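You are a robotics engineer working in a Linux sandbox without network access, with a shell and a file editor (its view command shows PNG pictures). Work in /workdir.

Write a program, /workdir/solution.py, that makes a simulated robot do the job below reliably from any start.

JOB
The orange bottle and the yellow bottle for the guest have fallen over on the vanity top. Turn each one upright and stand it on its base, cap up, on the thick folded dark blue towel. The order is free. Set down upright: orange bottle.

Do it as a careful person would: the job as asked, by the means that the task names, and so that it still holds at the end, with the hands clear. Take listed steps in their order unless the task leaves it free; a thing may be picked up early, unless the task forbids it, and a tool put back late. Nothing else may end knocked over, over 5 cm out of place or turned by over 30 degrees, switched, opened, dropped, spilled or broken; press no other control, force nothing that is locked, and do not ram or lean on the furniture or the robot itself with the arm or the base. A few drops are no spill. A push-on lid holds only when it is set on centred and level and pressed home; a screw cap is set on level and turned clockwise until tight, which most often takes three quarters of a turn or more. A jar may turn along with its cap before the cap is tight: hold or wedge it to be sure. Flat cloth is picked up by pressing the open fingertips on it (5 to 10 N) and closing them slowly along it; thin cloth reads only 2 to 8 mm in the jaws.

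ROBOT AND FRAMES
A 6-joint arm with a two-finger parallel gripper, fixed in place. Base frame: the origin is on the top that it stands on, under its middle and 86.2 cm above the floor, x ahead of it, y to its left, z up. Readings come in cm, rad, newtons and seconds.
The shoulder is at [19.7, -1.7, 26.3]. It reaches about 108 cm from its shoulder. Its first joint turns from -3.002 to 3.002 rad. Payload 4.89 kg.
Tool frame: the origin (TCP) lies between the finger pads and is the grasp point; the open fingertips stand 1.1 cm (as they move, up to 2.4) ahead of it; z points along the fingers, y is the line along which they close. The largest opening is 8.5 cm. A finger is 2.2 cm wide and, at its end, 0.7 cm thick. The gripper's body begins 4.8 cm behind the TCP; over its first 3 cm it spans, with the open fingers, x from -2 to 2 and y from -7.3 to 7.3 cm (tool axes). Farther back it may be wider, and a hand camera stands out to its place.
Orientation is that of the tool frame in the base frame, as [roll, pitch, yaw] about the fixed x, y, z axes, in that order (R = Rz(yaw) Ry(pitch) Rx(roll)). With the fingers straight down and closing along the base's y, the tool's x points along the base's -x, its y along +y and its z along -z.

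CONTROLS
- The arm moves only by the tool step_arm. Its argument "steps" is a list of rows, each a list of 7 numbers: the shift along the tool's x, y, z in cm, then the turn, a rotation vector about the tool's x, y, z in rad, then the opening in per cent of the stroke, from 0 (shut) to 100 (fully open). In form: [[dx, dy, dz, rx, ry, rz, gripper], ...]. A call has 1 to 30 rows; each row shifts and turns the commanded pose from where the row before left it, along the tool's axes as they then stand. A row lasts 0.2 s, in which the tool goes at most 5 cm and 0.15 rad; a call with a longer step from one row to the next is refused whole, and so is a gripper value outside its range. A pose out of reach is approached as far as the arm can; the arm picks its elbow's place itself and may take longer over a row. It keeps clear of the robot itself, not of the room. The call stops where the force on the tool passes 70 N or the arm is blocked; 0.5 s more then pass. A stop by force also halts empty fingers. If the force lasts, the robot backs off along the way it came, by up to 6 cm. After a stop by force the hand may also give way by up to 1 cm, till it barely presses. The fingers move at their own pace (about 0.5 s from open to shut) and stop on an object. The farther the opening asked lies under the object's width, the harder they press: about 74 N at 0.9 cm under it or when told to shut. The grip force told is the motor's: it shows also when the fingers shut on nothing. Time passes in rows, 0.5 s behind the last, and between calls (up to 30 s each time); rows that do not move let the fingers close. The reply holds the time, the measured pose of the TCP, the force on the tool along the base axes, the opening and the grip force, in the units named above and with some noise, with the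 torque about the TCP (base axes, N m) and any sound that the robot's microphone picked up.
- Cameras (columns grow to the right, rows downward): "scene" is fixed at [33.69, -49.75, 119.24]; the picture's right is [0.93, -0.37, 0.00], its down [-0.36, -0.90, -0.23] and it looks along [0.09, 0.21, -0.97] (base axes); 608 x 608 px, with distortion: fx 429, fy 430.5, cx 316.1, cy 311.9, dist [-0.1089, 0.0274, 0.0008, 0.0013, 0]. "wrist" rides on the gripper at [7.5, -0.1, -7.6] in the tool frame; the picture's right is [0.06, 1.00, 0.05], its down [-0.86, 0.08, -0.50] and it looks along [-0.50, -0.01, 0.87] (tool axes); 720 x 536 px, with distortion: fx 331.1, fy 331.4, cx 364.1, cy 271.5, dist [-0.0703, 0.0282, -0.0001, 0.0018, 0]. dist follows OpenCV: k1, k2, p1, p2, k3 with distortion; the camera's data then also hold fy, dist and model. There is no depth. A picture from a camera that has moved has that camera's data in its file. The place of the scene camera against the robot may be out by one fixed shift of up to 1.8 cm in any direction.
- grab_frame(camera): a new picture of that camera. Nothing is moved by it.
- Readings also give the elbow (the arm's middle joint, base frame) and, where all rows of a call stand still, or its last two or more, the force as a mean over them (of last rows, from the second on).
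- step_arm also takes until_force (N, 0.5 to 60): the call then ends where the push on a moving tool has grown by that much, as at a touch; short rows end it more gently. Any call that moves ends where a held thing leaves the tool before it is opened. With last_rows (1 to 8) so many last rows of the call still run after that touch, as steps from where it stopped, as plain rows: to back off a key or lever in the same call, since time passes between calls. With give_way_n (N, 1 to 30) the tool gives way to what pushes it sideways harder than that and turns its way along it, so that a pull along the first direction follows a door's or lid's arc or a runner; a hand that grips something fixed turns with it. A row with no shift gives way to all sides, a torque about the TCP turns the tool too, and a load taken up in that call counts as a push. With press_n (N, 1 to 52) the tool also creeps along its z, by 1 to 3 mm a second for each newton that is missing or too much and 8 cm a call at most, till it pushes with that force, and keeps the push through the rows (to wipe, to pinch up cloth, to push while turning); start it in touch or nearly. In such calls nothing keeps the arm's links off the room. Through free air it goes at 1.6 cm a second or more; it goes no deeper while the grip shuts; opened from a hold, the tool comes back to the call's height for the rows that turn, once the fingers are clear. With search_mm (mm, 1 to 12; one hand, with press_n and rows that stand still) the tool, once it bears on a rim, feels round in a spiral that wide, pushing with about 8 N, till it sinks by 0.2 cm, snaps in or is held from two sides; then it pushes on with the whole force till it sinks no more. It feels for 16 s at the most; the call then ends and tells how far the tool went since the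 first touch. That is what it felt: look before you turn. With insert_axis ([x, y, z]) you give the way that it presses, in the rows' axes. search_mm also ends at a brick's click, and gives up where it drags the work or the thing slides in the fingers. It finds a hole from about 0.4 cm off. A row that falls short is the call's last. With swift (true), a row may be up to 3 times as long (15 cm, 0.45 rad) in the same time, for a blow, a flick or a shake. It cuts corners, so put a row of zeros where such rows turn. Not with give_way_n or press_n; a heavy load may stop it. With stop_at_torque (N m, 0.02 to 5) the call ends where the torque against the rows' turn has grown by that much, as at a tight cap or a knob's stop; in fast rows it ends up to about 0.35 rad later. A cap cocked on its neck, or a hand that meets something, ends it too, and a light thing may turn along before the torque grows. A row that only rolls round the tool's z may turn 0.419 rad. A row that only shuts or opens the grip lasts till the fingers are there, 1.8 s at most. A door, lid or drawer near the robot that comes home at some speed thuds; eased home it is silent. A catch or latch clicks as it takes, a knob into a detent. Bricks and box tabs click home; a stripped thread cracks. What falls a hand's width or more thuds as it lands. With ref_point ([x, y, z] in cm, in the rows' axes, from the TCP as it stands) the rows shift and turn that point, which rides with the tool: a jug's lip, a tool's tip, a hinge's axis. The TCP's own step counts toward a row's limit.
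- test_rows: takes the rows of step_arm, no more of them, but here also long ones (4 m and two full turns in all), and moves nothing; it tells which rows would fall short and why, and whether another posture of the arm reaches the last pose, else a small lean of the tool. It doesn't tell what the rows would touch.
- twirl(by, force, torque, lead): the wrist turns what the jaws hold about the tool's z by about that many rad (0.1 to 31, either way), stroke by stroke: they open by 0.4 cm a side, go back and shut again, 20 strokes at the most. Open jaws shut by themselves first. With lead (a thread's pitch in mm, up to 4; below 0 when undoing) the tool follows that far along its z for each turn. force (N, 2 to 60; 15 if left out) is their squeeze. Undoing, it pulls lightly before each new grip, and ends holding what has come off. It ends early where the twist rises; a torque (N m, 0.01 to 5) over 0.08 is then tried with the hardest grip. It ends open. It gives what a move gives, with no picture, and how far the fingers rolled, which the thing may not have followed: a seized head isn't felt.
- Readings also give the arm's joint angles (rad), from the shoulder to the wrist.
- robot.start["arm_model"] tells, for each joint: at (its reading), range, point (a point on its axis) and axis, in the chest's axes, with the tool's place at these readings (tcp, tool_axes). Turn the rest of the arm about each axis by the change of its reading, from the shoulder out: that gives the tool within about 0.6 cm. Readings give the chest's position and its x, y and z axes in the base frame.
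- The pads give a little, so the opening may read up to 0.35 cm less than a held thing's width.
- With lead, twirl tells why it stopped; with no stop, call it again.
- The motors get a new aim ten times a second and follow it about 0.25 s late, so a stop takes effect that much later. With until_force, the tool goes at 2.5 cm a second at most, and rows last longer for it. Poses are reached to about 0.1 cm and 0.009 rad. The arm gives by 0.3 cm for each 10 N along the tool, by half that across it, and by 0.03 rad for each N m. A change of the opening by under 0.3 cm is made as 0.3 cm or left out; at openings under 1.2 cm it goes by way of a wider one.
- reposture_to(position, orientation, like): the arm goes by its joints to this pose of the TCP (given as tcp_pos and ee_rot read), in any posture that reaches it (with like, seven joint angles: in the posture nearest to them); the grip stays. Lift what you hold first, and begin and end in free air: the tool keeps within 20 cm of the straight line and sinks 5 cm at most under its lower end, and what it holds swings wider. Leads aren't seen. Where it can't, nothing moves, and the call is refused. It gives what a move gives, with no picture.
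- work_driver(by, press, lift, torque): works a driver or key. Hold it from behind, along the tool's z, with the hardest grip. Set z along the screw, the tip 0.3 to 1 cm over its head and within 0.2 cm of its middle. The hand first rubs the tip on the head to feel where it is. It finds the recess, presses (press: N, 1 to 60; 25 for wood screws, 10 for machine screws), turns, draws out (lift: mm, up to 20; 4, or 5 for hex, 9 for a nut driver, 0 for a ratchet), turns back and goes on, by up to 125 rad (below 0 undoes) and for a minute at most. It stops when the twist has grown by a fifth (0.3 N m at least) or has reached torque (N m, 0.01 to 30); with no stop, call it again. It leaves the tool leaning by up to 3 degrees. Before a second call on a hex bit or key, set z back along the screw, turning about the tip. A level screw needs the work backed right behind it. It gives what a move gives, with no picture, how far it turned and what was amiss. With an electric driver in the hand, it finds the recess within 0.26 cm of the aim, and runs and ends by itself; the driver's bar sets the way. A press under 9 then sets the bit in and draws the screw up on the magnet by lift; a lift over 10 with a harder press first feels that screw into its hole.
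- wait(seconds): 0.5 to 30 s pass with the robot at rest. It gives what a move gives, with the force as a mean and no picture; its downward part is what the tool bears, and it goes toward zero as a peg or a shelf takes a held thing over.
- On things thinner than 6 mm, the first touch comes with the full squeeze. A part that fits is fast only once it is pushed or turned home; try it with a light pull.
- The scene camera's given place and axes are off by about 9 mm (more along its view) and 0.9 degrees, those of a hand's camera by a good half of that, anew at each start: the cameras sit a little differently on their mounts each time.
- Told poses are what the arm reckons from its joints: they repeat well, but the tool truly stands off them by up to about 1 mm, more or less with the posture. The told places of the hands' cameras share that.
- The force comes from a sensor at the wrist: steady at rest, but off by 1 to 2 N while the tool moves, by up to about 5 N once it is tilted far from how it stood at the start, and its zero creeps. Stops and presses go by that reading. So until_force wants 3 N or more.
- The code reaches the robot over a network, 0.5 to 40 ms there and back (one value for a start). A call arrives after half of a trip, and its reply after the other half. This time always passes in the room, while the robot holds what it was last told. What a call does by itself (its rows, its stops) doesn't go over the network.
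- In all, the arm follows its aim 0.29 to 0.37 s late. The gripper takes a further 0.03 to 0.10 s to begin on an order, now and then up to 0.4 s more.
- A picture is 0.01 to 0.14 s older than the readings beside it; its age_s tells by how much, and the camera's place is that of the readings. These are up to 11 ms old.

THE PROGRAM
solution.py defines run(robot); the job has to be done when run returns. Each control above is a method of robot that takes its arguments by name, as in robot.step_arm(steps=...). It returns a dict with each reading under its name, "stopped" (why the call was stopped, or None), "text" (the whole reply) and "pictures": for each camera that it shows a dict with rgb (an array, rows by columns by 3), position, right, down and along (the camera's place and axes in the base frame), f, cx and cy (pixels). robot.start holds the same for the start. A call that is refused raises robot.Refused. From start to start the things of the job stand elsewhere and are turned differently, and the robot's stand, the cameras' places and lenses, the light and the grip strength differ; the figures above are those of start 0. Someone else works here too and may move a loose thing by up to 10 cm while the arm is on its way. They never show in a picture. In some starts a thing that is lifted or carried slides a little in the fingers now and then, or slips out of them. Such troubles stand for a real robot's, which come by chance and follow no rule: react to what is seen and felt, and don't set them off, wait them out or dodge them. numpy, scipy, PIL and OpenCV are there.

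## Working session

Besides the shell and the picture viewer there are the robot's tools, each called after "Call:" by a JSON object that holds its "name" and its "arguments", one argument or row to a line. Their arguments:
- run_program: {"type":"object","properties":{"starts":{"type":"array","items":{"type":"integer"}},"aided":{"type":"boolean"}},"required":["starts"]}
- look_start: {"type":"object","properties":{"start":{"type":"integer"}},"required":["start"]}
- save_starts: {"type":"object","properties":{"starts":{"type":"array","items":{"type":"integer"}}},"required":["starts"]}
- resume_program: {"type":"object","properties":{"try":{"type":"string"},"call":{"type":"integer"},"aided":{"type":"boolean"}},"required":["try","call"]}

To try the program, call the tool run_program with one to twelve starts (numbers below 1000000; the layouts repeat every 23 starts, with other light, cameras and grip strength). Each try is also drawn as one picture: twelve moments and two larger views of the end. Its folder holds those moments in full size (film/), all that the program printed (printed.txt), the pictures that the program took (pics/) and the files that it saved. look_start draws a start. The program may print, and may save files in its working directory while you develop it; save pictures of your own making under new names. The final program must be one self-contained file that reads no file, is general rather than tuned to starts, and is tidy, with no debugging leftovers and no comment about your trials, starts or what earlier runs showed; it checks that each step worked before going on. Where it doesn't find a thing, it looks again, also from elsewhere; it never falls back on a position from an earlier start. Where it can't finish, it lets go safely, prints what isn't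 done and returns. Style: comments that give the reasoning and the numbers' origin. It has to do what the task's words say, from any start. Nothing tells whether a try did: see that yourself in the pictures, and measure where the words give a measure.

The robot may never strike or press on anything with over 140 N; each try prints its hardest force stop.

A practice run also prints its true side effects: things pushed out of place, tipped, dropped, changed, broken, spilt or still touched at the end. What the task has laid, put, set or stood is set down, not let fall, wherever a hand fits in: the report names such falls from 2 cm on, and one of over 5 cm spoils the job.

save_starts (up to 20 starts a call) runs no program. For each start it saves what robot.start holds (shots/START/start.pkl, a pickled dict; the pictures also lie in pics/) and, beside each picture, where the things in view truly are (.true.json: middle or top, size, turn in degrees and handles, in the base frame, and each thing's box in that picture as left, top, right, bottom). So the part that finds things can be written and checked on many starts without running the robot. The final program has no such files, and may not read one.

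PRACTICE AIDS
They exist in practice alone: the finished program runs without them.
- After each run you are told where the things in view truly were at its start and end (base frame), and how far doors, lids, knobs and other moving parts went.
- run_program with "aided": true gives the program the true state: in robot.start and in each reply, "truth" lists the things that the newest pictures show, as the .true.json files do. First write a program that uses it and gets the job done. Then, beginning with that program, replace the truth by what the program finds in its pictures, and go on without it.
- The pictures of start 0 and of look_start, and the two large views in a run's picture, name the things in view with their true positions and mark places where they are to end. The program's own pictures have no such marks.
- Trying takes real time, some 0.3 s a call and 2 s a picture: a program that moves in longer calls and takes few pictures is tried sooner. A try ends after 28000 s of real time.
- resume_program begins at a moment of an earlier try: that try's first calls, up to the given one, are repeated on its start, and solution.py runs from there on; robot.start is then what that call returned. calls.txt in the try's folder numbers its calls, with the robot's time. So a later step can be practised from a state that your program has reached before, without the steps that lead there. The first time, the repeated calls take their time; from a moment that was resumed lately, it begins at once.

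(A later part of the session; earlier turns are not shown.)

```bash
cd /workdir && cat src/c_bottle.py src/d_room.py
```

```text
# ----------------------------------------------------------------- bottles

class Shape:
    """A flattened bottle of unit length (foot to the flip lid's seam): z is its axis, x its wide side.

    profile: rows of height, half width, half thickness and squareness of the
    section (2 is an ellipse). labels: for the +y and the -y face, the lower
    and upper end of the white label and the part of the width that it covers.
    """

    BOX, CELL = np.array([(-0.21, -0.13, -0.02), (0.21, 0.13, 1.08)]), 0.005  # a box round it, cut into cells

    def __init__(self, colour, usual_length, profile, labels, coloured_up_to):
        self.colour, self.usual_length = colour, usual_length
        profile = np.array(profile)
        self.section = PchipInterpolator(profile[:, 0], profile[:, 1:])
        self.top = profile[-1, 0]
        heights = np.unique(np.concatenate([profile[:, 0], np.arange(0.05, self.top, 0.025)]).round(3))
        angles = np.linspace(0, 2 * np.pi, 48, endpoint=False)
        self.rings = np.array([self.surface(h, angles) for h in heights])
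        self.normals = np.array([self.normal(h, angles) for h in heights])
        # The rims are listed twice, the second time with the normal of the end face.
        self.rings = np.concatenate([self.rings[:1], self.rings, self.rings[-1:]])
        self.normals = np.concatenate([0 * self.normals[:1] - UP, self.normals, 0 * self.normals[:1] + UP])
        x, y, z = np.moveaxis(self.rings, 2, 0)
        self.coloured = z <= coloured_up_to
        borders = []
        for face, (low, high, part) in zip((1, -1), labels):
            self.coloured &= ~((y * face > 0) & (z > low) & (z < high) & (np.abs(x) < part * x.max(1, keepdims=True)))
            edge = np.arccos(part ** (self.section(0.3)[2] / 2))
            borders += [(h, face * a, face * way, 0) for h in np.arange(low + 0.03, high - 0.02, 0.04)
                        for a, way in ((edge, 1), (np.pi - edge, -1))]
            borders += [(high, face * a, 0, -1) for a in np.linspace(edge + 0.2, np.pi - edge - 0.2, 9)]
        # Points where label or cap begin: place, surface normal, and the way out of the colour.
        borders = [(self.surface(h, a), self.normal(h, a),
                    unit(self.surface(h + 0.01 * dh, a + 0.01 * da) - self.surface(h, a))) for h, a, da, dh in borders]
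        if coloured_up_to < self.top:
            borders += [(self.surface(0.92, a), heading(a), UP) for a in angles]
        self.borders = np.array(borders)
        self.coarse_skin, self.fine_skin = self.skin(13, 12), self.skin(42, 48)
        cells = grid_of(*[np.arange(low, high, self.CELL) for low, high in zip(*self.BOX)])
        filled = np.abs(cells[..., 1]) < self.depth(cells, 1)
        self.cells = filled.astype(np.int8)  # 0 outside, 1 under label or white cap, 2 under the colour
        self.cells[filled] += self.coloured_near(cells[filled])

    def coloured_near(self, points):
        return self.coloured.ravel()[cKDTree(self.rings.reshape(-1, 3)).query(points)[1]]

    def depth(self, points, k):
        """Half the bottle's extent along its axis k (0 or 1) on the lines through these points."""
        heights = np.clip(points[..., 2], 0, self.top)
        *halves, squareness = np.moveaxis(self.section(heights), -1, 0)
        rest = np.maximum(1 - np.abs(points[..., 1 - k] / halves[1 - k]) ** squareness, 0)
        return halves[k] * rest ** (1 / squareness) * (heights == points[..., 2])

    def meets_colour(self, rays):
        """For rows of points along rays, whether the first that is in the bottle is under its colour."""
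        index = np.moveaxis((rays - self.BOX[0]) / self.CELL + 0.5, -1, 0).astype(int)
        kinds = self.cells.ravel()[np.ravel_multi_index(index, self.cells.shape, mode="clip")]
        return kinds[np.arange(len(kinds)), (kinds > 0).argmax(1)] == 2

    def skin(self, rows, columns):
        """The coloured patches of the surface: their places, and normals as long as their areas."""
        angles = np.linspace(0, 2 * np.pi, columns, endpoint=False)
        corners = np.array([self.surface(h, angles) for h in np.linspace(0, self.top, rows + 1)])
        corners = np.concatenate([corners[:1] * UP, corners, corners[-1:] * UP])
        beside = np.roll(corners, -1, 1)
        places = (corners[:-1] + corners[1:] + beside[:-1] + beside[1:]).reshape(-1, 3) / 4
        areas = np.cross(beside[1:] - corners[:-1], corners[1:] - beside[:-1]).reshape(-1, 3) / 2
        coloured = self.coloured_near(places)
        return places[coloured], areas[coloured]

    def surface(self, height, angle):
        a, b, squareness = self.section(height)
        c, s = np.cos(angle), np.sin(angle)
        return np.stack([a * np.sign(c) * np.abs(c) ** (2 / squareness),
                         b * np.sign(s) * np.abs(s) ** (2 / squareness), height + 0 * c], axis=-1)

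    def normal(self, height, angle):
        around = self.surface(height, angle + 0.05) - self.surface(height, angle - 0.05)
        along = self.surface(min(height + 0.004, self.top), angle) - self.surface(max(height - 0.004, 0), angle)
        return unit(np.cross(around, along))


# Proportions measured from calibrated pictures of the two bottles. Their size is fitted anew each time.
ORANGE = Shape("orange", 18.0,
               [(0.0, 0.180, 0.107, 2.55), (0.02, 0.188, 0.112, 2.55), (0.15, 0.192, 0.115, 2.55),
                (0.38, 0.178, 0.109, 2.55), (0.62, 0.193, 0.116, 2.55), (0.70, 0.185, 0.111, 2.55),
                (0.80, 0.137, 0.096, 2.35), (0.90, 0.096, 0.097, 2.0), (0.915, 0.098, 0.098, 2.0),
                (0.92, 0.110, 0.110, 2.0), (1.05, 0.110, 0.110, 2.0)],
               labels=[(0.27, 0.60, 0.91), (0.11, 0.537, 0.86)], coloured_up_to=0.913)
YELLOW = Shape("yellow", 20.0,
               [(0.0, 0.186, 0.105, 2.5), (0.02, 0.192, 0.110, 2.5), (0.38, 0.194, 0.113, 2.5),
                (0.68, 0.193, 0.112, 2.5), (0.75, 0.183, 0.103, 2.5), (0.82, 0.137, 0.091, 2.3),
                (0.90, 0.093, 0.094, 2.0), (0.915, 0.101, 0.101, 2.0),
                (0.92, 0.103, 0.103, 2.0), (1.046, 0.103, 0.103, 2.0)],
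               labels=[(0.09, 0.63, 0.90), (0.11, 0.573, 0.845)], coloured_up_to=1.1)

LOOSE = [3, 3, 3, 0.4, 0.4, 0.4, 0.1]  # how far off a rough guess may be; see Bottle.fitted
NEAR = [1, 1, 0.5, 0.1, 0.1, 0.2, 0.01]  # and one from a moment ago
FINE = (0.7, 0.5, 0.4, 0.3, 0.3)  # how far from the outline a good guess looks for edges, round by round
GOOD_MATCH = 0.6  # the bottles reach 0.75 and more, other things of their colour stay under 0.5
FAIR_MATCH = 0.45  # enough where a bottle is expected, though it be shaded or partly hidden


class Bottle:
    """A shape at a pose (origin in the middle of its foot), with a length."""

    def __init__(self, shape, pose, length):
        self.shape, self.pose, self.length = shape, pose, length

    @property
    def axis(self):
        return self.pose.R[:, 2]

    @property
    def lean(self):
        return np.arccos(np.clip(self.axis[2], -1, 1))

    @property
    def middle(self):
        return self.on_axis(0.5)

    def on_axis(self, height):
        return self.pose.p + self.axis * height * self.length

    def at(self, pose):
        return Bottle(self.shape, pose, self.length)

    def points(self):
        return self.pose.apply(self.shape.rings * self.length)

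    def balls(self):
        """Balls (x, y, z, radius) that fill the bottle, in its own frame."""
        body = [(x, 0, h, 0.115) for x in (-0.08, 0.08) for h in np.linspace(0.08, 0.7, 6)]
        return np.array(body + [(0, 0, h, 0.115) for h in (0.83, 0.96)]) * self.length

    def gap_to(self, other):
        """How far foot or cap are from those of another pose of this bottle."""
        return max(np.linalg.norm(self.on_axis(h) - other.on_axis(h)) for h in (0, 1))

    def silhouette(self, view, margin=0.0):
        """Mask of the pixels that the bottle covers, grown by a margin."""
        uv, depth = view.project(self.pose.apply(self.shape.rings * self.length + margin * self.shape.normals))
        mask = np.zeros(view.clear.shape, np.uint8)
        for k in np.nonzero(np.minimum(depth[1:].max(1), depth[:-1].max(1)) > 0.5)[0]:
            cv2.fillConvexPoly(mask, cv2.convexHull(uv[k:k + 2][depth[k:k + 2] > 0.5].round().astype(np.int32)), 1)
        return mask

    def outline(self, view):
        """Points where the colour should end in a view, with the outward direction in the picture."""
        shape, points = self.shape, self.points()
        normals = shape.normals @ self.pose.R.T
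        facing = (normals * unit(view.pose.p - points)).sum(2)
        places, ways = [], []
        for along in (0, 1):  # the contour runs where the surface turns away from the camera
            ahead = [np.roll(a, -1, along) for a in (facing, points, normals, shape.coloured)]
            crossed = (facing * ahead[0] < 0) & shape.coloured & ahead[3]
            crossed[-1] = False
            part = (facing[crossed] / (facing[crossed] - ahead[0][crossed]))[:, None]
            places.append(points[crossed] * (1 - part) + ahead[1][crossed] * part)
            ways.append(normals[crossed] * (1 - part) + ahead[2][crossed] * part)
        contour = sum(map(len, places))
        border = self.pose.apply(shape.borders[:, 0] * self.length)
        shown = ((shape.borders[:, 1] @ self.pose.R.T) * unit(view.pose.p - border)).sum(1) > 0
        places = np.concatenate(places + [border[shown]])
        ways = np.concatenate(ways + [shape.borders[shown, 2] @ self.pose.R.T])
        uv, depth = view.project(places)
        outward = unit(view.project(places + 0.01 * ways)[0] - uv)
        hidden = (view.sample(self.silhouette(view), uv + 2.5 * outward) > 0.5) & (np.arange(len(uv)) < contour)
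        # A strip of colour under 5 pixels wide, as beside a label, is lost in the blur.
        apart = uv[None] - uv[:, None]
        inward, sideways = -(apart * outward[:, None]).sum(2), (apart * outward[:, None, ::-1]) @ [1, -1]
        spacing = 0.03 * self.length * view.K[0, 0] / np.maximum(depth, 1)[:, None]
        thin = ((outward @ outward.T < -0.5) & (np.abs(inward) < 5) & (np.abs(sideways) < spacing)).any(1)
        keep = view.shows(uv + 3 * outward, depth) & view.shows(uv - 3 * outward, depth) & ~hidden & ~thin
        return places[keep], uv[keep], depth[keep], outward[keep]

    def misses(self, view, reach):
        """The outline, and how many pixels outward of it the colour really ends (NaN: not within reach cm)."""
        places, uv, depth, outward = self.outline(view)
        span = np.clip(reach * view.K[0, 0] / depth, 2.0, 90.0)
        steps = np.linspace(-1, 1, 31) * span[:, None]
        along = uv[:, None] + steps[..., None] * outward[:, None]
        colour = view.sample(view.colour(self.shape.colour), along) - 0.5
        ends = (colour[:, :-1] > 0) & (colour[:, 1:] <= 0) & view.shows(along[:, 1:], depth[:, None])
        k = np.where(ends, np.abs(steps[:, :-1] + steps[:, 1:]), np.inf).argmin(1)
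        rows = np.arange(len(k))
        inside, outside = colour[rows, k], colour[rows, k + 1]
        miss = steps[rows, k] + inside / np.maximum(inside - outside, 1e-6) * span / 15
        return places, uv, depth, outward, np.where(ends.any(1), miss, np.nan)

    def match(self, views, within=0.25):
        """The part of the outline that these views confirm."""
        found = [hit for view in views for hit in np.isfinite(self.misses(view, within)[-1])]
        return sum(found) / (len(found) + 5)

    def overlap(self, views):
        return overlaps(self.shape.colour, self.shape.fine_skin,
                        self.middle[None], self.pose.R[None], np.array([self.length]), views)[0]

    def fitted(self, views, spread, axes=np.eye(3), reaches=(1.5, 1.0, 1.0) + FINE):
        """The pose and length near these that best fit the outline to the views.

        spread tells how far off they may be: shift and turn along the given
        axes, then the length's relative error.
        """
        trust = np.zeros((7, 7))
        trust[:3, :3] = trust[3:6, 3:6] = axes.T
        trust[6, 6] = 1
        trust /= np.array(spread)[:, None]
        bottle = self
        for reach in reaches:
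            drift = np.concatenate([bottle.middle - self.middle, turn_vector(bottle.pose.R @ self.pose.R.T),
                                    [np.log(bottle.length / self.length)]])
            rows, values = [trust], [-trust @ drift]
            for view in views:
                places, uv, depth, outward, miss = bottle.misses(view, reach)
                # A point's shift along this direction is what moves the outline outward.
                flat = view.local_rays(uv)[:, :2]
                across = np.column_stack([outward, -(outward * flat).sum(1)]) @ view.pose.R.T
                pixel = depth / view.K[0, 0]
                error = 2 * np.hypot(0.7 * pixel, 0.04)  # doubled, as neighbours err alike
                weight = 1 / error / np.sqrt(1 + (miss * pixel / np.maximum(0.3 * reach, pixel)) ** 2)
                arm = places - bottle.middle
                found = np.isfinite(miss)
                rows.append((np.column_stack([across, np.cross(arm, across), (arm * across).sum(1)])
                             * weight[:, None])[found])
                values.append((miss * pixel * weight)[found])
            step = np.linalg.lstsq(np.concatenate(rows), np.concatenate(values), rcond=None)[0]
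            R, length = turn(step[3:6]) @ bottle.pose.R, bottle.length * np.exp(np.clip(step[6], -0.2, 0.2))
            bottle = Bottle(self.shape, Pose(bottle.middle + step[:3] - 0.5 * length * R[:, 2], R), length)
        return bottle

    def confirmed(self, views):
        """This bottle as the views show it, or None if it is not about where it was."""
        seen = self.fitted(views, NEAR)
        return seen if seen.gap_to(self) < 2.0 and seen.match(views) > FAIR_MATCH else None

    def traced(self, view, reach=0.4):
        """This bottle, outlined by just the edges that this view shows, so that even a small move of it is seen."""
        _, uv, depth, outward, miss = self.misses(view, reach)
        places = view.pose.apply(view.local_rays(uv + miss[:, None] * outward) * depth[:, None])
        marks = np.stack([(places - self.pose.p) / self.length, unit(view.pose.p - places),
                          outward @ view.pose.R.T[:2]], axis=1)
        shape = copy.copy(self.shape)
        shape.coloured, shape.borders = np.zeros_like(shape.coloured), marks[np.isfinite(miss)] @ self.pose.R
        return Bottle(shape, self.pose, self.length)


def overlaps(colour, skin, middles, axes, lengths, views):
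    """For many guessed bottles: how much of their colour the views confirm, less what they deny (cm2 a view)."""
    places, areas = skin
    points = middles[:, None] + (places - 0.5 * UP) @ axes.transpose(0, 2, 1) * lengths[:, None, None]
    areas = areas @ axes.transpose(0, 2, 1) * lengths[:, None, None] ** 2
    total = np.zeros(len(middles))
< truncated lines 258-290 >
...s)[:, None]
    for spread in (1.2, 1.0, 0.8, 0.6, 0.4, 0.3):
        best = np.repeat(np.argsort(-overlaps(shape.colour, shape.coarse_skin, middles, axes, lengths, views))[:40], 20)
        noise = random.normal(0, spread, (len(best), 7))
        noise[::20] = 0
        middles = middles[best] + noise[:, :3] * [0.7, 0.7, 1.2]
        axes = axes[best] @ Rotation.from_rotvec(noise[:, 3:6] * [0.12, 0.12, 0.4]).as_matrix()
        lengths = np.clip(lengths[best] + 0.6 * noise[:, 6], 0.8 * shape.usual_length, 1.2 * shape.usual_length)
    scores = overlaps(shape.colour, shape.coarse_skin, middles, axes, lengths, views)
    k = scores.argmax()
    return middles[k], axes[k], lengths[k], scores[k]


def find_bottle(shape, views, grid):
    """The bottle of this shape that the views show among the grid's points, or None."""
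    found = []
    for clump in colour_clumps(shape.colour, views, grid):
        if any(np.linalg.norm(clump.mean(0) - bottle.middle) < 0.5 * bottle.length for _, bottle in found):
            continue
        near = nearest_views(views, clump.mean(0), 4)
        if len(near) < 2:
            continue
        middle, axes, length, overlap = guess_bottle(shape, clump, near)
        if overlap < 12:
            continue
        # A bottle looks much the same end for end or rolled over, so each of these is fitted too.
        fits = []
        for flip, roll in itertools.product((0, np.pi), np.arange(6) * np.pi / 3):
            R = axes @ turn([flip, 0, 0]) @ turn([0, 0, roll])
            fits.append(Bottle(shape, Pose(middle - 0.5 * length * R[:, 2], R), length))
        for keep, reaches in ((4, (2.0, 1.5, 1.0, 0.7)), (1, (1.5, 1.0, 1.0) + FINE)):
            fits = [fit.fitted(near, LOOSE, reaches=reaches) for fit in fits]
            fits = sorted(fits, key=lambda fit: -fit.overlap(near) * fit.match(near))[:keep]
        best = fits[0]
        match, overlap = best.match(near), best.overlap(near)
        if 0.78 < best.length / shape.usual_length < 1.22 and match > GOOD_MATCH and overlap > 12:
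            found.append((match * overlap, best))
    return max(found, key=lambda entry: entry[0])[1] if found else None


# -------------------------------------------------------------------- room

def find_vanity(scene):
    """The vanity's frame (origin on the front edge, y toward the mirror) and the side to which its top runs on.

    The front edge is a long straight step in brightness that has the robot just
    behind it, white top on that side, and plain darker floor on the other.
    """
    grey = np.log(np.maximum(scene.balanced().min(2), 0.1))
    slopes = [cv2.Sobel(cv2.blur(grey, (3, 3)), cv2.CV_32F, 1 - k, k, scale=1 / 8) for k in (0, 1)]
    white = ((grey > -0.45) & scene.clear).view(np.uint8)
    plain = ((cv2.dilate(np.hypot(*slopes), np.ones((15, 15))) < 0.06) & (grey < -0.2) & scene.clear).view(np.uint8)
    offsets = np.arange(-35, 0, 0.25)
    lines = grid_of(np.arange(20, 115, 1.5), offsets, [0])[:, :, 0]  # nearer than 20, the robot hides the edge
    strip = grid_of(np.arange(30, 105, 3), np.arange(2, 35, 3), [0]).reshape(-1, 3)
    best = -1, None, None
    for angle, side in itertools.product(np.arange(0, 360, 0.5) * DEG, (1, -1)):
        frame = Pose(level(HUB), turn(UP * angle))
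        uv, _ = scene.project(frame.apply(lines * [side, 1, 1]))
        along = side * unit(uv[-1] - uv[0])
        gx, gy = (scene.sample(slope, uv) for slope in slopes)
        rise, askew = gx * along[:, 1] - gy * along[:, 0], np.abs(gx * along[:, 0] + gy * along[:, 1])
        hits = ndimage.minimum_filter1d(np.clip(rise - 6 * askew, 0, 0.02), 2, axis=0).sum(0)
        frame = frame.shifted(frame.R[:, 1] * offsets[hits.argmax()])
        behind, before = (scene.project(frame.apply(strip * [side, way, 1]))[0] for way in (1, -1))
        floor = (scene.sample(plain, before).sum() + 5) / (scene.sample(scene.clear.view(np.uint8), before).sum() + 10)
        score = hits.max() * scene.sample(white, behind).mean() * (0.3 + floor)
        if score > best[0]:
            best = score, frame, side
    return best[1:]


class Towel:
    """The folded towel: pose (origin in the middle of its top, x along it), half sizes and its blue's saturation."""

    THICKNESS = 5.5  # as measured by touch; a bottle sinks in by about half of that

    def __init__(self, pose, half, blue):
        self.pose, self.half, self.blue = pose, np.asarray(half), blue

    def inside(self, points):
        """How far these points are inside the towel's rim, seen from above."""
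        return (self.half - np.abs(self.pose.inverse().apply(points)[..., :2])).min(-1)


def from_above(views, cells, measure):
    """What measure(view) shows at these cells, going mostly by the views from right above them."""
    total, weight = np.zeros(cells.shape[:2]), np.full(cells.shape[:2], 1e-30)
    for view in views:
        uv, depth = view.project(cells)
        steep = view.shows(uv, depth) * unit(view.pose.p - cells)[..., 2] ** 20
        total += steep * view.sample(measure(view), uv)
        weight += steep
    return (total / weight).astype(np.float32)


def find_towel(views, cells):
    """The towel among these 0.5 cm cells at half its height, or None: the only broad patch of deep blue.

    The brush is narrow, and the face cloth is paler and cut up by white stripes.
    """
    blue = from_above(views, cells, View.blueness)
    broad = cv2.erode(cv2.blur(blue, (5, 5)), cv2.getStructuringElement(cv2.MORPH_ELLIPSE, (15, 15)), borderValue=0)
    core = np.unravel_index(broad.argmax(), broad.shape)
    if broad[core] < 0.4:
        return None
    patches, _ = ndimage.label(ndimage.binary_opening(blue > 0.8 * broad[core], np.ones((7, 7))))
    towel = cells[patches == patches[core]]
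    middle, size, angle = cv2.minAreaRect(towel[:, :2].astype(np.float32))
    if size[0] < size[1]:
        size, angle = size[::-1], angle + 90
    if not (14 < size[0] < 31 and 12 < size[1] < 22):  # it measures about 24 by 17, less what the robot's plate hides
        return None
    top = Pose([*middle, towel[0, 2] + Towel.THICKNESS / 2], turn(UP * angle * DEG))
    return Towel(top, np.array(size) / 2, broad[core])


def hand_balls(camera, width):
    """Balls (x, y, z, radius) that fill the hand and its camera, in the tool frame: fingers, palm, the rest."""
    inner, tip = width / 2, finger_tip(width)
    balls = [(x, sign * (inner + 0.45), tip - back, 0.5)
             for x in (-0.6, 0.6) for sign in (1, -1) for back in (0.45, 2.2)]
    balls += [(0, sign * (inner + 1.3), tip - 4.8, 1.4) for sign in (1, -1)]
    balls += [(0, y * (4.3 + width / 8.5), -6.6, 2.1) for y in (-1, -0.5, 0, 0.5, 1)]
    balls += [(0, 0, z, 4.0) for z in (-10.3, -14.0)]
    balls += [(-4.4, y, z, 1.5) for y in (-0.8, 0.8) for z in (-9.6, -11.6)]  # the cable box
    body = camera.backed(2.2).p
    return np.array(balls + [(*body, 2.2), (5.2, 0, body[2] - 0.5, 1.8)])


FINGER_BALLS, PALM_BALLS = 10, 5


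def placed(poses, balls):
    """Balls given in a frame, as they stand at each of these poses of that frame."""
    centres = poses.apply(balls[:, :3])
    return np.concatenate([centres, np.broadcast_to(balls[:, 3:], centres[..., :1].shape)], axis=-1)


def arm_balls(q):
    """Balls that fill the arm at rows of joint angles: shoulder and upper arm, elbow and forearm, wrist."""
    side, elbow, cuff, wrist, R = skeleton(q)
    knuckle = cuff + WRIST_SIDE * side

    def chain(a, b, count, radius):
        centres = np.linspace(a, b, count, axis=1)
        return np.concatenate([centres, np.full_like(centres[..., :1], radius)], axis=2)

    upper = [chain(HUB + 0 * side, HUB + 14.5 * side, 3, 6.3), chain(HUB + 13.8 * side, elbow + 13.8 * side, 8, 5.3)]
    fore = [chain(elbow + 14.5 * side, elbow + 2 * side, 3, 6.3), chain(elbow, cuff, 9, 4.0)]
    hand = [chain(cuff - side, knuckle, 4, 4.4), chain(knuckle - 0.25 * (wrist - knuckle), wrist, 4, 4.4),
            chain(wrist - 2.5 * R[:, :, 2], wrist + 7 * R[:, :, 2], 3, 4.4)]
    return [np.concatenate(part, axis=1) for part in (upper, fore, hand)]


def ball_gaps(a, b):
    """For each row, the smallest gap between two sets of balls."""
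    square = (a[..., :3] ** 2).sum(-1)[..., None] + (b[..., :3] ** 2).sum(-1)[..., None, :]
    square = square - 2 * a[..., :3] @ np.swapaxes(b[..., :3], -1, -2)
    return (np.sqrt(np.maximum(square, 0)) - a[..., 3, None] - b[..., None, :, 3]).min((-1, -2))


def box_gaps(balls, low, high):
    """For each row, the smallest gap between a set of balls and a box."""
    beyond = np.maximum(np.subtract(low, balls[..., :3]), balls[..., :3] - high)
    return (np.linalg.norm(np.maximum(beyond, 0), axis=-1) + np.minimum(beyond.max(-1), 0) - balls[..., 3]).min(-1)


def tightness(gap, wanted):
    """0 with the wanted gap, 1 at a touch, and steeply more for an overlap."""
    return np.maximum(1 - gap / wanted, 0) ** 2 + 8 * np.maximum(-gap, 0)


class Room:
    """What is known of the vanity and the things on it."""

    MIRROR = 55.0  # the mirror cabinet begins no nearer than this behind the front edge
    # The robot's own stand, as boxes: the plate, the pole on it with the berth that the arm gives it, the arm's foot.
    STAND = [((-12.5, -21.3, 0), (15.3, 14, 10)), ((-12, -21, 0), (-4, -13.4, 150)), ((0, -6, 0), (12, 6, 22))]

    def __init__(self, scene, camera):
        self.vanity, self.side = find_vanity(scene)
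        self.camera = camera
        self.table = 0.0
        self.towel = None
        self.bottles = {}
        self.points = np.zeros((0, 3))
        self.field = None  # for each 1 cm cell, the distance to the nearest thing
        self.bare = np.zeros((0, 4))  # places on the bare top, each with its distance to the nearest thing or edge

    def at(self, points):
        """Places given as: along the top away from the robot, behind the front edge, above the base."""
        return self.vanity.apply(np.asarray(points, float) * [self.side, 1, 1])

    def local(self, points):
        return self.vanity.inverse().apply(points) * [self.side, 1, 1]

    def sights_of(self, bottle, views):
        """The views nearest to a bottle, less what the other bottle hides of it."""
        def distance(thing, view):
            return np.linalg.norm(level(thing.middle - view.pose.p))

        return [view.without([other for other in self.bottles.values()
                              if other.shape is not bottle.shape and distance(other, view) < distance(bottle, view)])
                for view in nearest_views(views, bottle.middle, 4)]

    def take_in(self, points):
        """Part a survey's surface points into the top and what stands on it."""
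        low = points[np.abs(points[:, 2]) < 2.5, 2]
        if len(low):
            self.table = np.percentile(low, 25)  # the rest are on the face cloth and the cords
        points = points[points[:, 2] > self.table + 2]
        self.points = points[cKDTree(points).query_ball_point(points, 2.5, return_length=True) > 100]  # not stray matches

    def map(self):
        """Take the surface points that are neither towel nor bottle for the tops of things to keep clear of."""
        points = self.points
        if self.towel:
            points = points[(self.towel.inside(points) < -2) | (points[:, 2] > self.towel.pose.p[2] + 2.5)]
        for bottle in self.bottles.values():
            balls = placed(bottle.pose, bottle.balls())
            points = points[(cdist(points, balls[:, :3]) - balls[:, 3]).min(1) > 2.5]
        self.points = points
        self.corner, shape = np.array([-20, -10, 0]), (160, 80, 45)
        cells = np.round(self.local(points) - self.corner).astype(int)
        cells = cells[((cells >= 0) & (cells < shape)).all(1)]
        self.tops = np.full(shape[:2], -1)
        np.maximum.at(self.tops, tuple(cells[:, :2].T), cells[:, 2])
        self.field = ndimage.distance_transform_edt(np.arange(shape[2]) > self.tops[..., None])

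    def map_bare(self, views, cells):
        """Note which of these 0.5 cm cells on the top are bare, or will be once a bottle is lifted off them."""
        bare = from_above(views, cells, View.whiteness) > 0.6
        for bottle in self.bottles.values():
            balls = placed(bottle.pose, bottle.balls())
            if bottle.middle[2] < self.table + 0.25 * bottle.length:
                bare |= (cdist(cells.reshape(-1, 3)[:, :2], balls[:, :2]) - balls[:, 3]).min(1).reshape(bare.shape) < 2
        bare &= self.local(cells)[..., 1] > 2
        free = 0.5 * ndimage.distance_transform_edt(np.pad(bare, 1))[1:-1, 1:-1]
        spots = np.dstack([cells, free])[::4, ::4].reshape(-1, 4)
        elsewhere = cdist(self.bare[:, :3], spots[:, :3]).min(1) > 2
        self.bare = np.concatenate([self.bare[elsewhere], spots[spots[:, 3] > 4]])

    def thing_gaps(self, balls):
        if self.field is None:  # unseen so far: anything may stand there, up to the height of a spray bottle
            return (balls[..., 2] - balls[..., 3]).min(-1) - 28
        cells = np.moveaxis(self.local(balls[..., :3]) - self.corner, -1, 0)
        return (ndimage.map_coordinates(self.field, cells, order=1, cval=20) - balls[..., 3]).min(-1)

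    def crowding(self, q, width, bottle=None, hold=None):
        """How tight it is for the arm at rows of joint angles.

        The hand may touch the given bottle. With hold (the tool's pose in the bottle's frame) it carries it.
        """
        tools = poses_at(q)
        upper, fore, wrist = arm_balls(q)
        hand = placed(tools, hand_balls(self.camera, width))
        ends = hand
        if hold is not None:
            ends = np.concatenate([hand, placed(tools @ hold.inverse(), bottle.balls())], axis=1)
        moving = np.concatenate([ends, wrist, fore], axis=1)
        solid = np.concatenate([hand[:, FINGER_BALLS:], wrist], axis=1)
        local, radii = self.local(moving[..., :3]), moving[..., 3]
        gaps = [(self.thing_gaps(moving), 4.0),
                ((solid[..., 2] - solid[..., 3]).min(1) - self.table, 2.5),
                ((self.MIRROR - local[..., 1] - radii).min(1) + 2, 4.0),
                ((local[..., 0] - radii).min(1) + 22, 4.0),  # a side wall may stand right behind the robot
                (np.min([box_gaps(moving, *box) for box in self.STAND], axis=0), 2.0),
                (ball_gaps(np.concatenate([ends, wrist], axis=1), upper), 3.0),
                (ball_gaps(ends, fore), 1.5)]
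        for other in self.bottles.values():
            if bottle is None or other.shape is not bottle.shape:
                whole = np.concatenate([moving, upper], axis=1)
                gaps.append((ball_gaps(whole, placed(other.pose, other.balls())) - 0.5, 3.5))
        if self.towel:
            parts = np.concatenate([self.towel.pose.inverse().apply(moving[..., :3]), moving[..., 3:]], axis=2)
            gaps.append((box_gaps(parts, [*-self.towel.half, -20], [*self.towel.half, 0]), 5.5))
        return sum(tightness(*gap) for gap in gaps)
```

```bash
cd /workdir && cat src/e_plan.py src/f_arm.py
```

```text
# ---------------------------------------------------------------- planning

STAND_OFF = 8.0  # the hand comes and goes along its z by this much, which frees the fingers from a bottle
LIFT = 4.0  # a bottle goes straight up by this much before it is carried off
HOVER = 6.5  # and arrives this far over its place, which allows for a slide of 4 cm in the fingers
SINK = 2.6  # how far a bottle sinks into the towel by its weight, as measured by touch
LEAN = 5 * DEG  # the first bottle is stood with this much lean, so that it can only settle against the second
NUDGE = 0.3  # the second is then tipped toward it by this much at the shoulder, so that they share the lean


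@dataclass
class Grip:
    cost: float
    take: Pose  # the tool's pose for gripping
    hold: Pose  # the tool's pose in the bottle's frame once the jaws have squared it
    width: float


def roomy(width):
    """The opening at which the fingers pass a bottle of this width freely."""
    return min(OPEN, width + 3.0)


def strain(q):
    """A cost for joints near the end of their range, which would leave no room for corrections."""
    spare = np.minimum(q - JOINT_LOW, JOINT_HIGH - q)
    return (np.maximum(1 - spare / 0.3, 0) ** 2).sum(1)


def pose_costs(room, stages, bottle=None):
    """For alternatives that each pass through these stages (poses, opening, hold): their cost, infinite if out of reach."""
    joints = [joints_for(poses, 0.04) for poses, _, _ in stages]
    sound = np.all([np.abs(q - joints[0]).max(1) < 1.0 for q in joints], axis=0)
    costs = np.full(len(sound), np.inf)
    if sound.any():
        costs[sound] = np.max([room.crowding(q[sound], width, bottle, hold) + strain(q[sound])
                               for q, (_, width, hold) in zip(joints, stages)], axis=0)
    return costs


def watch_pose(room, eye, target, twist=0.0):
    """A tool pose from which the hand camera sees the target, as near to this eye and twist as it can be."""
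    easy = room.at([50, 18, 55])
    poses, costs = [], []
    for pull, more in itertools.product(np.linspace(0, 1, 15), (0, 0.4, -0.4, 0.8, -0.8)):
        place = eye + pull * (easy - eye)
        out = unit(level(place - HUB))
        R = turn(turn_between(-UP, unit(target - place))) @ axes_from(-UP, turn(UP * (twist + more)) @ np.cross(UP, out))
        poses.append(Pose(place, R @ turn([-8 * DEG, 0, 0])))  # aimed low, as the fingers hide the picture's foot
        costs.append(2 * pull + 0.5 * abs(more))
    tools = Pose.join(poses) @ room.camera.inverse()
    return tools[np.argmin(costs + 3 * pose_costs(room, [(tools, OPEN, None)]))]


def holds_for(bottle, face, tilt, height, short, camera):
    """The tool's poses in a bottle's frame, for arrays of these choices.

    The hand comes from one of the four sides (0 and 2: it then grips the flat
    faces), tilted toward the cap, at a height on the bottle, stopping a little
    short of its axis, with the camera toward the cap (1) or the foot (-1).
    """
    toward, cos, sin = heading(face * 90 * DEG), np.cos(tilt)[:, None], np.sin(tilt)[:, None]
    z, x = -cos * toward - sin * UP, camera[:, None] * (cos * UP - sin * toward)
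    return Pose(np.outer(height * bottle.length, UP) + short[:, None] * toward, np.stack([x, np.cross(z, x), z], -1))


def palm_gaps(bottle, holds):
    """For tool poses in a bottle's frame, its gap to the palm, which is 4 wide and begins 4.8 behind the TCP."""
    points = holds.inverse().apply(bottle.shape.rings[:, ::12].reshape(-1, 3) * bottle.length)
    return np.where(np.abs(points[..., 0]) < 2, points[..., 2], np.inf).min(-1) + 4.8


def grips_for(room, bottle, faces=(0, 1, 2, 3)):
    """The best few ways to grip a bottle by its body, as it lies or stands."""
    lying = bottle.lean > 45 * DEG
    frame = bottle.pose
    if lying:  # a slight roll is left to the jaws, so that both fingertips stay off the table
        up = frame.R.T @ UP
        roll = (np.arctan2(up[1], up[0]) + 45 * DEG) % (90 * DEG) - 45 * DEG
        frame = frame @ Pose(np.zeros(3), turn(UP * np.clip(roll, -12 * DEG, 12 * DEG)))
    heights = (0.42, 0.48, 0.54, 0.6, 0.76) if lying else (0.56, 0.62, 0.67, 0.72)
    face, tilt, height, short, camera = grid_of(faces, np.arange(0, 56, 5) * DEG, heights,
                                                np.arange(-0.8, 1.7, 0.4), (1, -1)).reshape(-1, 5).T
    holds = holds_for(bottle, face, tilt, height, short, camera)
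    broad = face % 2 == 1
    widths = 2 * bottle.length * np.where(broad, *bottle.shape.section(height).T[:2])
    palm = palm_gaps(bottle, holds)
    rest = ball_gaps(placed(holds, hand_balls(room.camera, OPEN)[FINGER_BALLS + PALM_BALLS:]), bottle.balls())
    costs = tightness(rest, 1.0) + 2 * np.maximum(widths - 7.0, 0)
    if lying:  # near its centre of mass
        costs += 6 * (height - 0.42) ** 2 + 3 * broad * (height - 0.4) + 0.2 * short ** 2 + tightness(palm, 1.3)
    else:  # by its flat faces, high enough to hang plumb, deep in the hand, and so that the camera sees past the cap
        costs += 30 * (height - 0.67) ** 2 + broad + 0.12 * (short + 0.8) ** 2 + 0.5 * (camera < 0) + 2 * tilt ** 2
    usable = np.nonzero((palm > 0.4) & (rest > 0.2) & (widths < OPEN - 0.35))[0]

    # Where the wrist cannot meet the bottle squarely, the hand comes askew and the jaws turn the bottle.
    k, skew = (a.ravel() for a in np.meshgrid(usable, np.array([0, 6, -6, 12, -12, 24, -24, 36, -36]) * DEG))
    square = frame @ holds[k]
    takes = Pose(square.p, turn(np.outer(skew, UP)) @ square.R)
    costs = costs[k] + (np.abs(skew) / (14 * DEG if lying else 22 * DEG)) ** 1.5
    tips = (takes.p + finger_tip(widths[k])[:, None] * takes.R[:, :, 2])[:, 2]
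    tips -= 1.1 * np.abs(takes.R[:, 2, 0]) + (widths[k] / 2 + 0.7) * np.abs(takes.R[:, 2, 1])
    costs += tightness(tips - room.table, 0.7)
    sound = (costs < 6) & (takes.R[:, 2, 2] < (-0.5 if lying else 0.1))
    k, takes, costs = k[sound], takes[sound], costs[sound]
    if not len(k):
        return []
    costs += pose_costs(room, [(poses, OPEN, None) for poses in
                               (takes, takes.backed(STAND_OFF), takes.shifted(LIFT * UP))], bottle)
    grips = {}
    for i in np.argsort(costs)[:np.isfinite(costs).sum()]:
        kind = face[k[i]], round(tilt[k[i]] / DEG) // 10, camera[k[i]]
        if kind not in grips and len(grips) < 10:
            grips[kind] = Grip(costs[i], takes[i], holds[k[i]], widths[k[i]])
    return list(grips.values())


def arrival(tools):
    """Where the hand ends its way with a bottle that it is to set down at these tool poses: higher, and a little short."""
    return tools.shifted((SINK + HOVER) * UP - 4 * unit(level(tools.R[..., 2])))


def stand_costs(room, bottle, grip, stands):
    """What it costs to bring the gripped bottle to each of these standing poses, and to leave it there."""
    tools = stands @ grip.hold
    return pose_costs(room, [(tools.shifted(-UP), roomy(grip.width), None), (arrival(tools), grip.width, grip.hold),
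                             (tools.backed(STAND_OFF), roomy(grip.width), None)], bottle)


def plate_costs(room, bottle, stands):
    """A cost for standing a bottle close to the robot's plate, which may reach out over the towel."""
    return 3 * tightness(box_gaps(placed(stands, bottle.balls()), *room.STAND[0]) - 0.5, 1.5)


def ranked(room, bottle, options):
    """From (grip, standing poses, further costs), the (cost, grip, standing pose) within reach, the best first."""
    plans = []
    for grip, stands, costs in options:
        costs = costs + grip.cost + stand_costs(room, bottle, grip, stands) + plate_costs(room, bottle, stands)
        plans += [(costs[k], grip, stands[k]) for k in np.argsort(costs)[:12] if np.isfinite(costs[k])]
    return sorted(plans, key=lambda plan: plan[0])


def plans_for_top(room, bottle, grips):
    """Ways to stand a bottle on the bare top nearby, turned so that it can then be taken by its flat faces."""
    spots, free = room.bare[:, :3], room.bare[:, 3]
    spot_costs = tightness(free - 3.5, 3.0) + 0.01 * np.linalg.norm(level(spots - bottle.on_axis(0.42)), axis=1)
    spot_costs += 0.03 * np.maximum(np.abs(np.linalg.norm(level(spots - HUB), axis=1) - 55) - 15, 0)  # easy reach
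    spot_costs += tightness(-room.towel.inside(spots) - 4, 4.0)
    for other in room.bottles.values():
        spot_costs += (other.shape is not bottle.shape) * tightness(np.linalg.norm(level(spots - other.middle), axis=1) - 10, 6.0)
    chosen = []
    for k in np.argsort(spot_costs):
        if len(chosen) < 8 and np.all(np.linalg.norm(spots[chosen] - spots[k], axis=1) > 5):
            chosen.append(k)
    yaws = turn(np.outer(np.arange(0, 360, 12) * DEG, UP))
    stands = Pose.join([Pose(spots[chosen, None], yaws)])
    next_holds = holds_for(bottle, *grid_of((0, 2), [5 * DEG], [0.67], [-0.8], [1]).reshape(-1, 5).T)
    next_costs = np.min([pose_costs(room, [(stands @ hold, OPEN, None), ((stands @ hold).backed(STAND_OFF), OPEN, None)],
                                    bottle) for hold in next_holds], axis=0)
    return ranked(room, bottle, [(grip, stands, np.repeat(spot_costs[chosen], len(yaws)) + next_costs) for grip in grips])


def facing(grip, ways):
    """The axes of an upright bottle for which the gripping hand is on the side of each of these headings."""
    return turn(np.outer(ways - np.arctan2(*-grip.hold.R[1::-1, 2]), UP))


def leaning_side(bottle):
    """The level direction of the flat face toward which a standing bottle leans."""
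    side = unit(level(bottle.pose.R[:, 1]))
    return side if side @ bottle.axis > 0 else -side


def plans_for_second(room, bottle, first):
    """Ways to stand a bottle with its narrow edge under the first one's lean, the hand on its far side."""
    side = leaning_side(first)
    if side @ first.axis < 2 * DEG:  # it might as well topple the other way
        return []
    askew = np.arange(-24, 25, 8) * DEG
    options = []
    for grip in grips_for(room, bottle, (0, 2)):
        stands = Pose.join([beside(first, bottle, R) for R in facing(grip, np.arctan2(side[1], side[0]) + askew)])
        options.append((grip, stands, (askew / (25 * DEG)) ** 2 + tightness(room.towel.inside(stands.p) - 3, 2.0)))
    return [plan for plan in ranked(room, bottle, options) if room.towel.inside(plan[2].p) > 2.5]


def plans_for_first(room, bottle, second):
    """Ways to stand the first bottle on the towel, leaning toward a place to which the second can be brought."""
    grips, second_grips = grips_for(room, bottle, (0, 2)), grips_for(room, second, (0, 2))
    if not second_grips:
        return []
    u, v, way = grid_of(np.arange(-6, 7, 1.5), np.arange(-4.5, 5, 1.5), np.arange(0, 360, 12) * DEG).reshape(-1, 3).T
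    middles = room.towel.pose.apply(np.column_stack([u, v, -SINK + 0 * u]))
    apart = (0.12 * bottle.length + 0.2 * second.length + 1) * heading(way)  # half a thickness, half a width, the lean
    feet, second_feet = middles - apart / 2, middles + apart / 2
    leaning = turn(LEAN * np.cross(UP, heading(way)))
    costs = 3 * tightness(room.towel.inside(feet) - 3, 5.0) + 3 * tightness(room.towel.inside(second_feet) - 3, 5.0)
    costs += plate_costs(room, second, Pose(second_feet, turn(np.outer(way, UP))))
    crosswise = Pose(feet, leaning @ turn(np.outer(way + 90 * DEG, UP)))
    best = np.argsort(costs + plate_costs(room, bottle, crosswise))[:500]
    way, feet, second_feet, leaning, costs = (a[best] for a in (way, feet, second_feet, leaning, costs))
    then = copy.copy(room)
    then.bottles = {}
    costs += np.min([grip.cost + stand_costs(then, second, grip, Pose(second_feet, facing(grip, way)))
                     for grip in second_grips], axis=0)
    return ranked(room, bottle, [(grip, Pose(feet, leaning @ facing(grip, way + hand)), costs)
                                 for grip in grips for hand in (90 * DEG, -90 * DEG)])


def beside(first, bottle, axes, rise=0.0):
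    """The pose with these axes in which a bottle just clears the leaning first one, its foot higher by rise."""
    side = leaning_side(first)
    own, theirs = bottle.at(Pose(np.zeros(3), axes)).points(), first.points() - first.pose.p
    own_heights, their_heights = own[:, :, 2].mean(1) + rise, theirs[:, :, 2].mean(1)
    lid = 0.4 * (their_heights > 0.9 * first.length)  # the lid's hinge and thumb tab stand out
    distance = ((theirs @ side).max(1) + lid
                + np.interp(their_heights, own_heights, (own @ -side).max(1), left=-9, right=-9)).max()
    # Its edge is to meet the middle of the first one's shoulder.
    ring = own[len(own) // 2]
    aside = level(first.on_axis(0.6) - first.pose.p - ring[np.argmin(ring @ side)])
    # The gap closes as its foot meets the towel, which then begins to give under the first bottle.
    gap = np.interp(rise, (0, SINK + 1, SINK + HOVER), (-0.1, 0.15, 0.8))
    return Pose(first.pose.p + rise * UP + aside + (distance + gap - aside @ side) * side, axes)


def line(start, goal, ease=np.linspace(0, 1, 21)[:, None]):
    return Pose(start.p + ease * (goal.p - start.p), start.R @ turn(ease * turn_vector(start.R.T @ goal.R)))


def reachable(path):
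    """As much of a path as the arm can follow."""
    return path[np.minimum(np.arange(len(path)), np.isfinite(joints_for(path[1:])[:, 0]).cumprod().sum())]


def route(room, start, goal, width, bottle=None, hold=None):
    """The best of several arched paths between two tool poses, with its crowding; None if all would touch something.

    The tool goes straight and turns either way round, or goes as the joints take it.
    """
    t = np.linspace(0, 1, 81)[:, None]
    ease = 3 * t ** 2 - 2 * t ** 3
    spare = np.minimum(0.5 * t - 0.15, 0)  # the arm may begin at the very end of its reach
    ends = joints_for(Pose.join([start, goal]), spare[[0, -1]])
    if np.isnan(ends).any():
        return None
    pointer = UP if hold is None else hold.R.T @ UP  # what is tipped no more than needed: the bottle, or the tool
    swing = turn_between(start.R @ pointer, goal.R @ pointer)
    twist = turn_vector(start.R.T @ turn(-swing) @ goal.R) @ pointer
    ways = [Pose(start.p + ease * (goal.p - start.p), turn(ease * swing) @ start.R @ turn(ease * angle * pointer))
            for angle in (twist, twist - np.copysign(2 * np.pi, twist))]
    ways.append(poses_at(ends[0] + ease * (ends[1] - ends[0])))
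    least, best = np.inf, None
    for way, arch, aside in itertools.product(ways, (0, 7, 14, 22, 32, 44), (0, 16, -16)):
        path = way.shifted(3 * t * (1 - t) * arch * UP + 3 * ease * (1 - ease) * aside * room.vanity.R[:, 1])
        q = joints_for(path, spare)
        steps = np.abs(np.diff(q, axis=0)).max(1)
        cost = 0.006 * (arch + abs(aside)) + 0.05 * steps.sum()
        if not (steps.max() < 0.25 and cost < least):
            continue
        crowding = room.crowding(q, width, bottle, hold)
        # However tight the ends are, the path has to leave that behind within a few centimetres.
        near_ends = np.maximum(1 - cdist(path.p, path.p[[0, -1]]) / 6, 0)
        excess = (crowding - (near_ends * crowding[[0, -1]]).max(1)).max()
        cost += 2 * excess + 2 * crowding.mean() + 0.3 * strain(q).max()
        if hold is not None:  # should the bottle slip, it is to land on the top, not on the floor
            cost += 0.05 * np.maximum(10 - room.local(path.p)[:, 1], 0).mean()
            leans = np.arccos(np.clip((path.R @ pointer)[:, 2], -1, 1))
            cost += 3 * (leans.max() - leans[[0, -1]].max())  # tipped, it may turn in the fingers
        if cost < least and excess < 2.5:
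            least, best = cost, (path, crowding)
    return best


# --------------------------------------------------------------------- arm

class Trouble(Exception):
    """A step did not work out; the job goes on from a new look."""


class NoWay(Trouble):
    """The arm cannot make a move as things stand."""


class Slid(Trouble):
    """The robot stopped because the bottle moved in the fingers, which still hold it."""


def rows_along(poses, opening):
    """The rows of step_arm that lead from each of these poses to the next."""
    steps = poses[:-1].inverse() @ poses[1:]
    return np.column_stack([steps.p, turn_vector(steps.R), np.full(len(steps), opening)]).tolist()


def paced(path, pace):
    """Poses along a path, at most pace cm (and a like turn of tool and joints) apart, closer at both ends."""
    steps = path[:-1].inverse() @ path[1:]
    turns = turn_vector(steps.R)
    joints = np.nan_to_num(np.abs(np.diff(joints_for(path), axis=0)).max(1))
    sizes = np.max([np.linalg.norm(steps.p, axis=1), 34 * np.linalg.norm(turns, axis=1), 25 * joints], axis=0)
    gone = np.concatenate([[0], np.cumsum(sizes + 1e-9)]) / pace
    rows = np.ones(int(np.ceil(gone[-1])))
    if pace > 1:
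        rows = np.concatenate([[0.3, 0.65], rows[1:], [0.65, 0.3]])
    at = np.interp(np.concatenate([[0], np.cumsum(rows)]) / rows.sum() * gone[-1], gone, np.arange(len(gone)))
    k = np.minimum(at.astype(int), len(steps) - 1)
    part = (at - k)[:, None]
    return path[k] @ Pose(part * steps.p[k], turn(part * turns[k]))


class Arm:
    """The robot's controls, in poses and centimetres."""

    def __init__(self, robot):
        self.robot = robot
        self.reading = robot.start
        self.opening = 100.0  # per cent, as last asked
        self.seat = Pose(np.zeros(3), np.eye(3))
        self.told_camera = self.pose.inverse() @ self.look().told

    @property
    def pose(self):
        return Pose(self.reading["tcp_pos"], Rotation.from_euler("xyz", self.reading["ee_rot"]).as_matrix())

    @property
    def width(self):
        return self.reading["gripper_width"]

    def look(self):
        view = View(self.robot.grab_frame(camera="wrist")["pictures"]["wrist"], self.pose, self.width)
        view.pose = view.told @ self.seat
        return view

    def overview(self):
        return View(self.robot.grab_frame(camera="scene")["pictures"]["scene"])

    def rest(self, seconds=0.5):
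        """Stand still; gives the mean upward force on the tool."""
        self.reading = self.robot.wait(seconds=seconds)
        return self.reading["mean force"][2]

    def grip(self, width):
        self.opening = float(np.clip(100 * width / OPEN, 0, 100))
        self.reading = self.robot.step_arm(steps=[[0, 0, 0, 0, 0, 0, self.opening]] * 3)

    def can_follow(self, poses):
        """Whether the robot itself expects to reach these poses, one after the other."""
        poses = poses[np.unique(np.linspace(0, len(poses) - 1, 28).round().astype(int))]
        try:
            reply = self.robot.test_rows(steps=rows_along(Pose.join([self.pose, poses]), self.opening))
        except self.robot.Refused:
            return False
        return "row" not in str(reply.get("would fall short"))

    def follow(self, path, pace, **guard):
        """Go along a path at pace cm a row; gives why the robot stopped, if it did."""
        rows = rows_along(paced(path, pace), self.opening)
        for k in range(0, len(rows), 30):
            try:
                self.reading = self.robot.step_arm(steps=rows[k:k + 30], **guard)
            except self.robot.Refused as refusal:
                return str(refusal)
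            if self.reading["stopped"]:
                return self.reading["stopped"]
        return None
```

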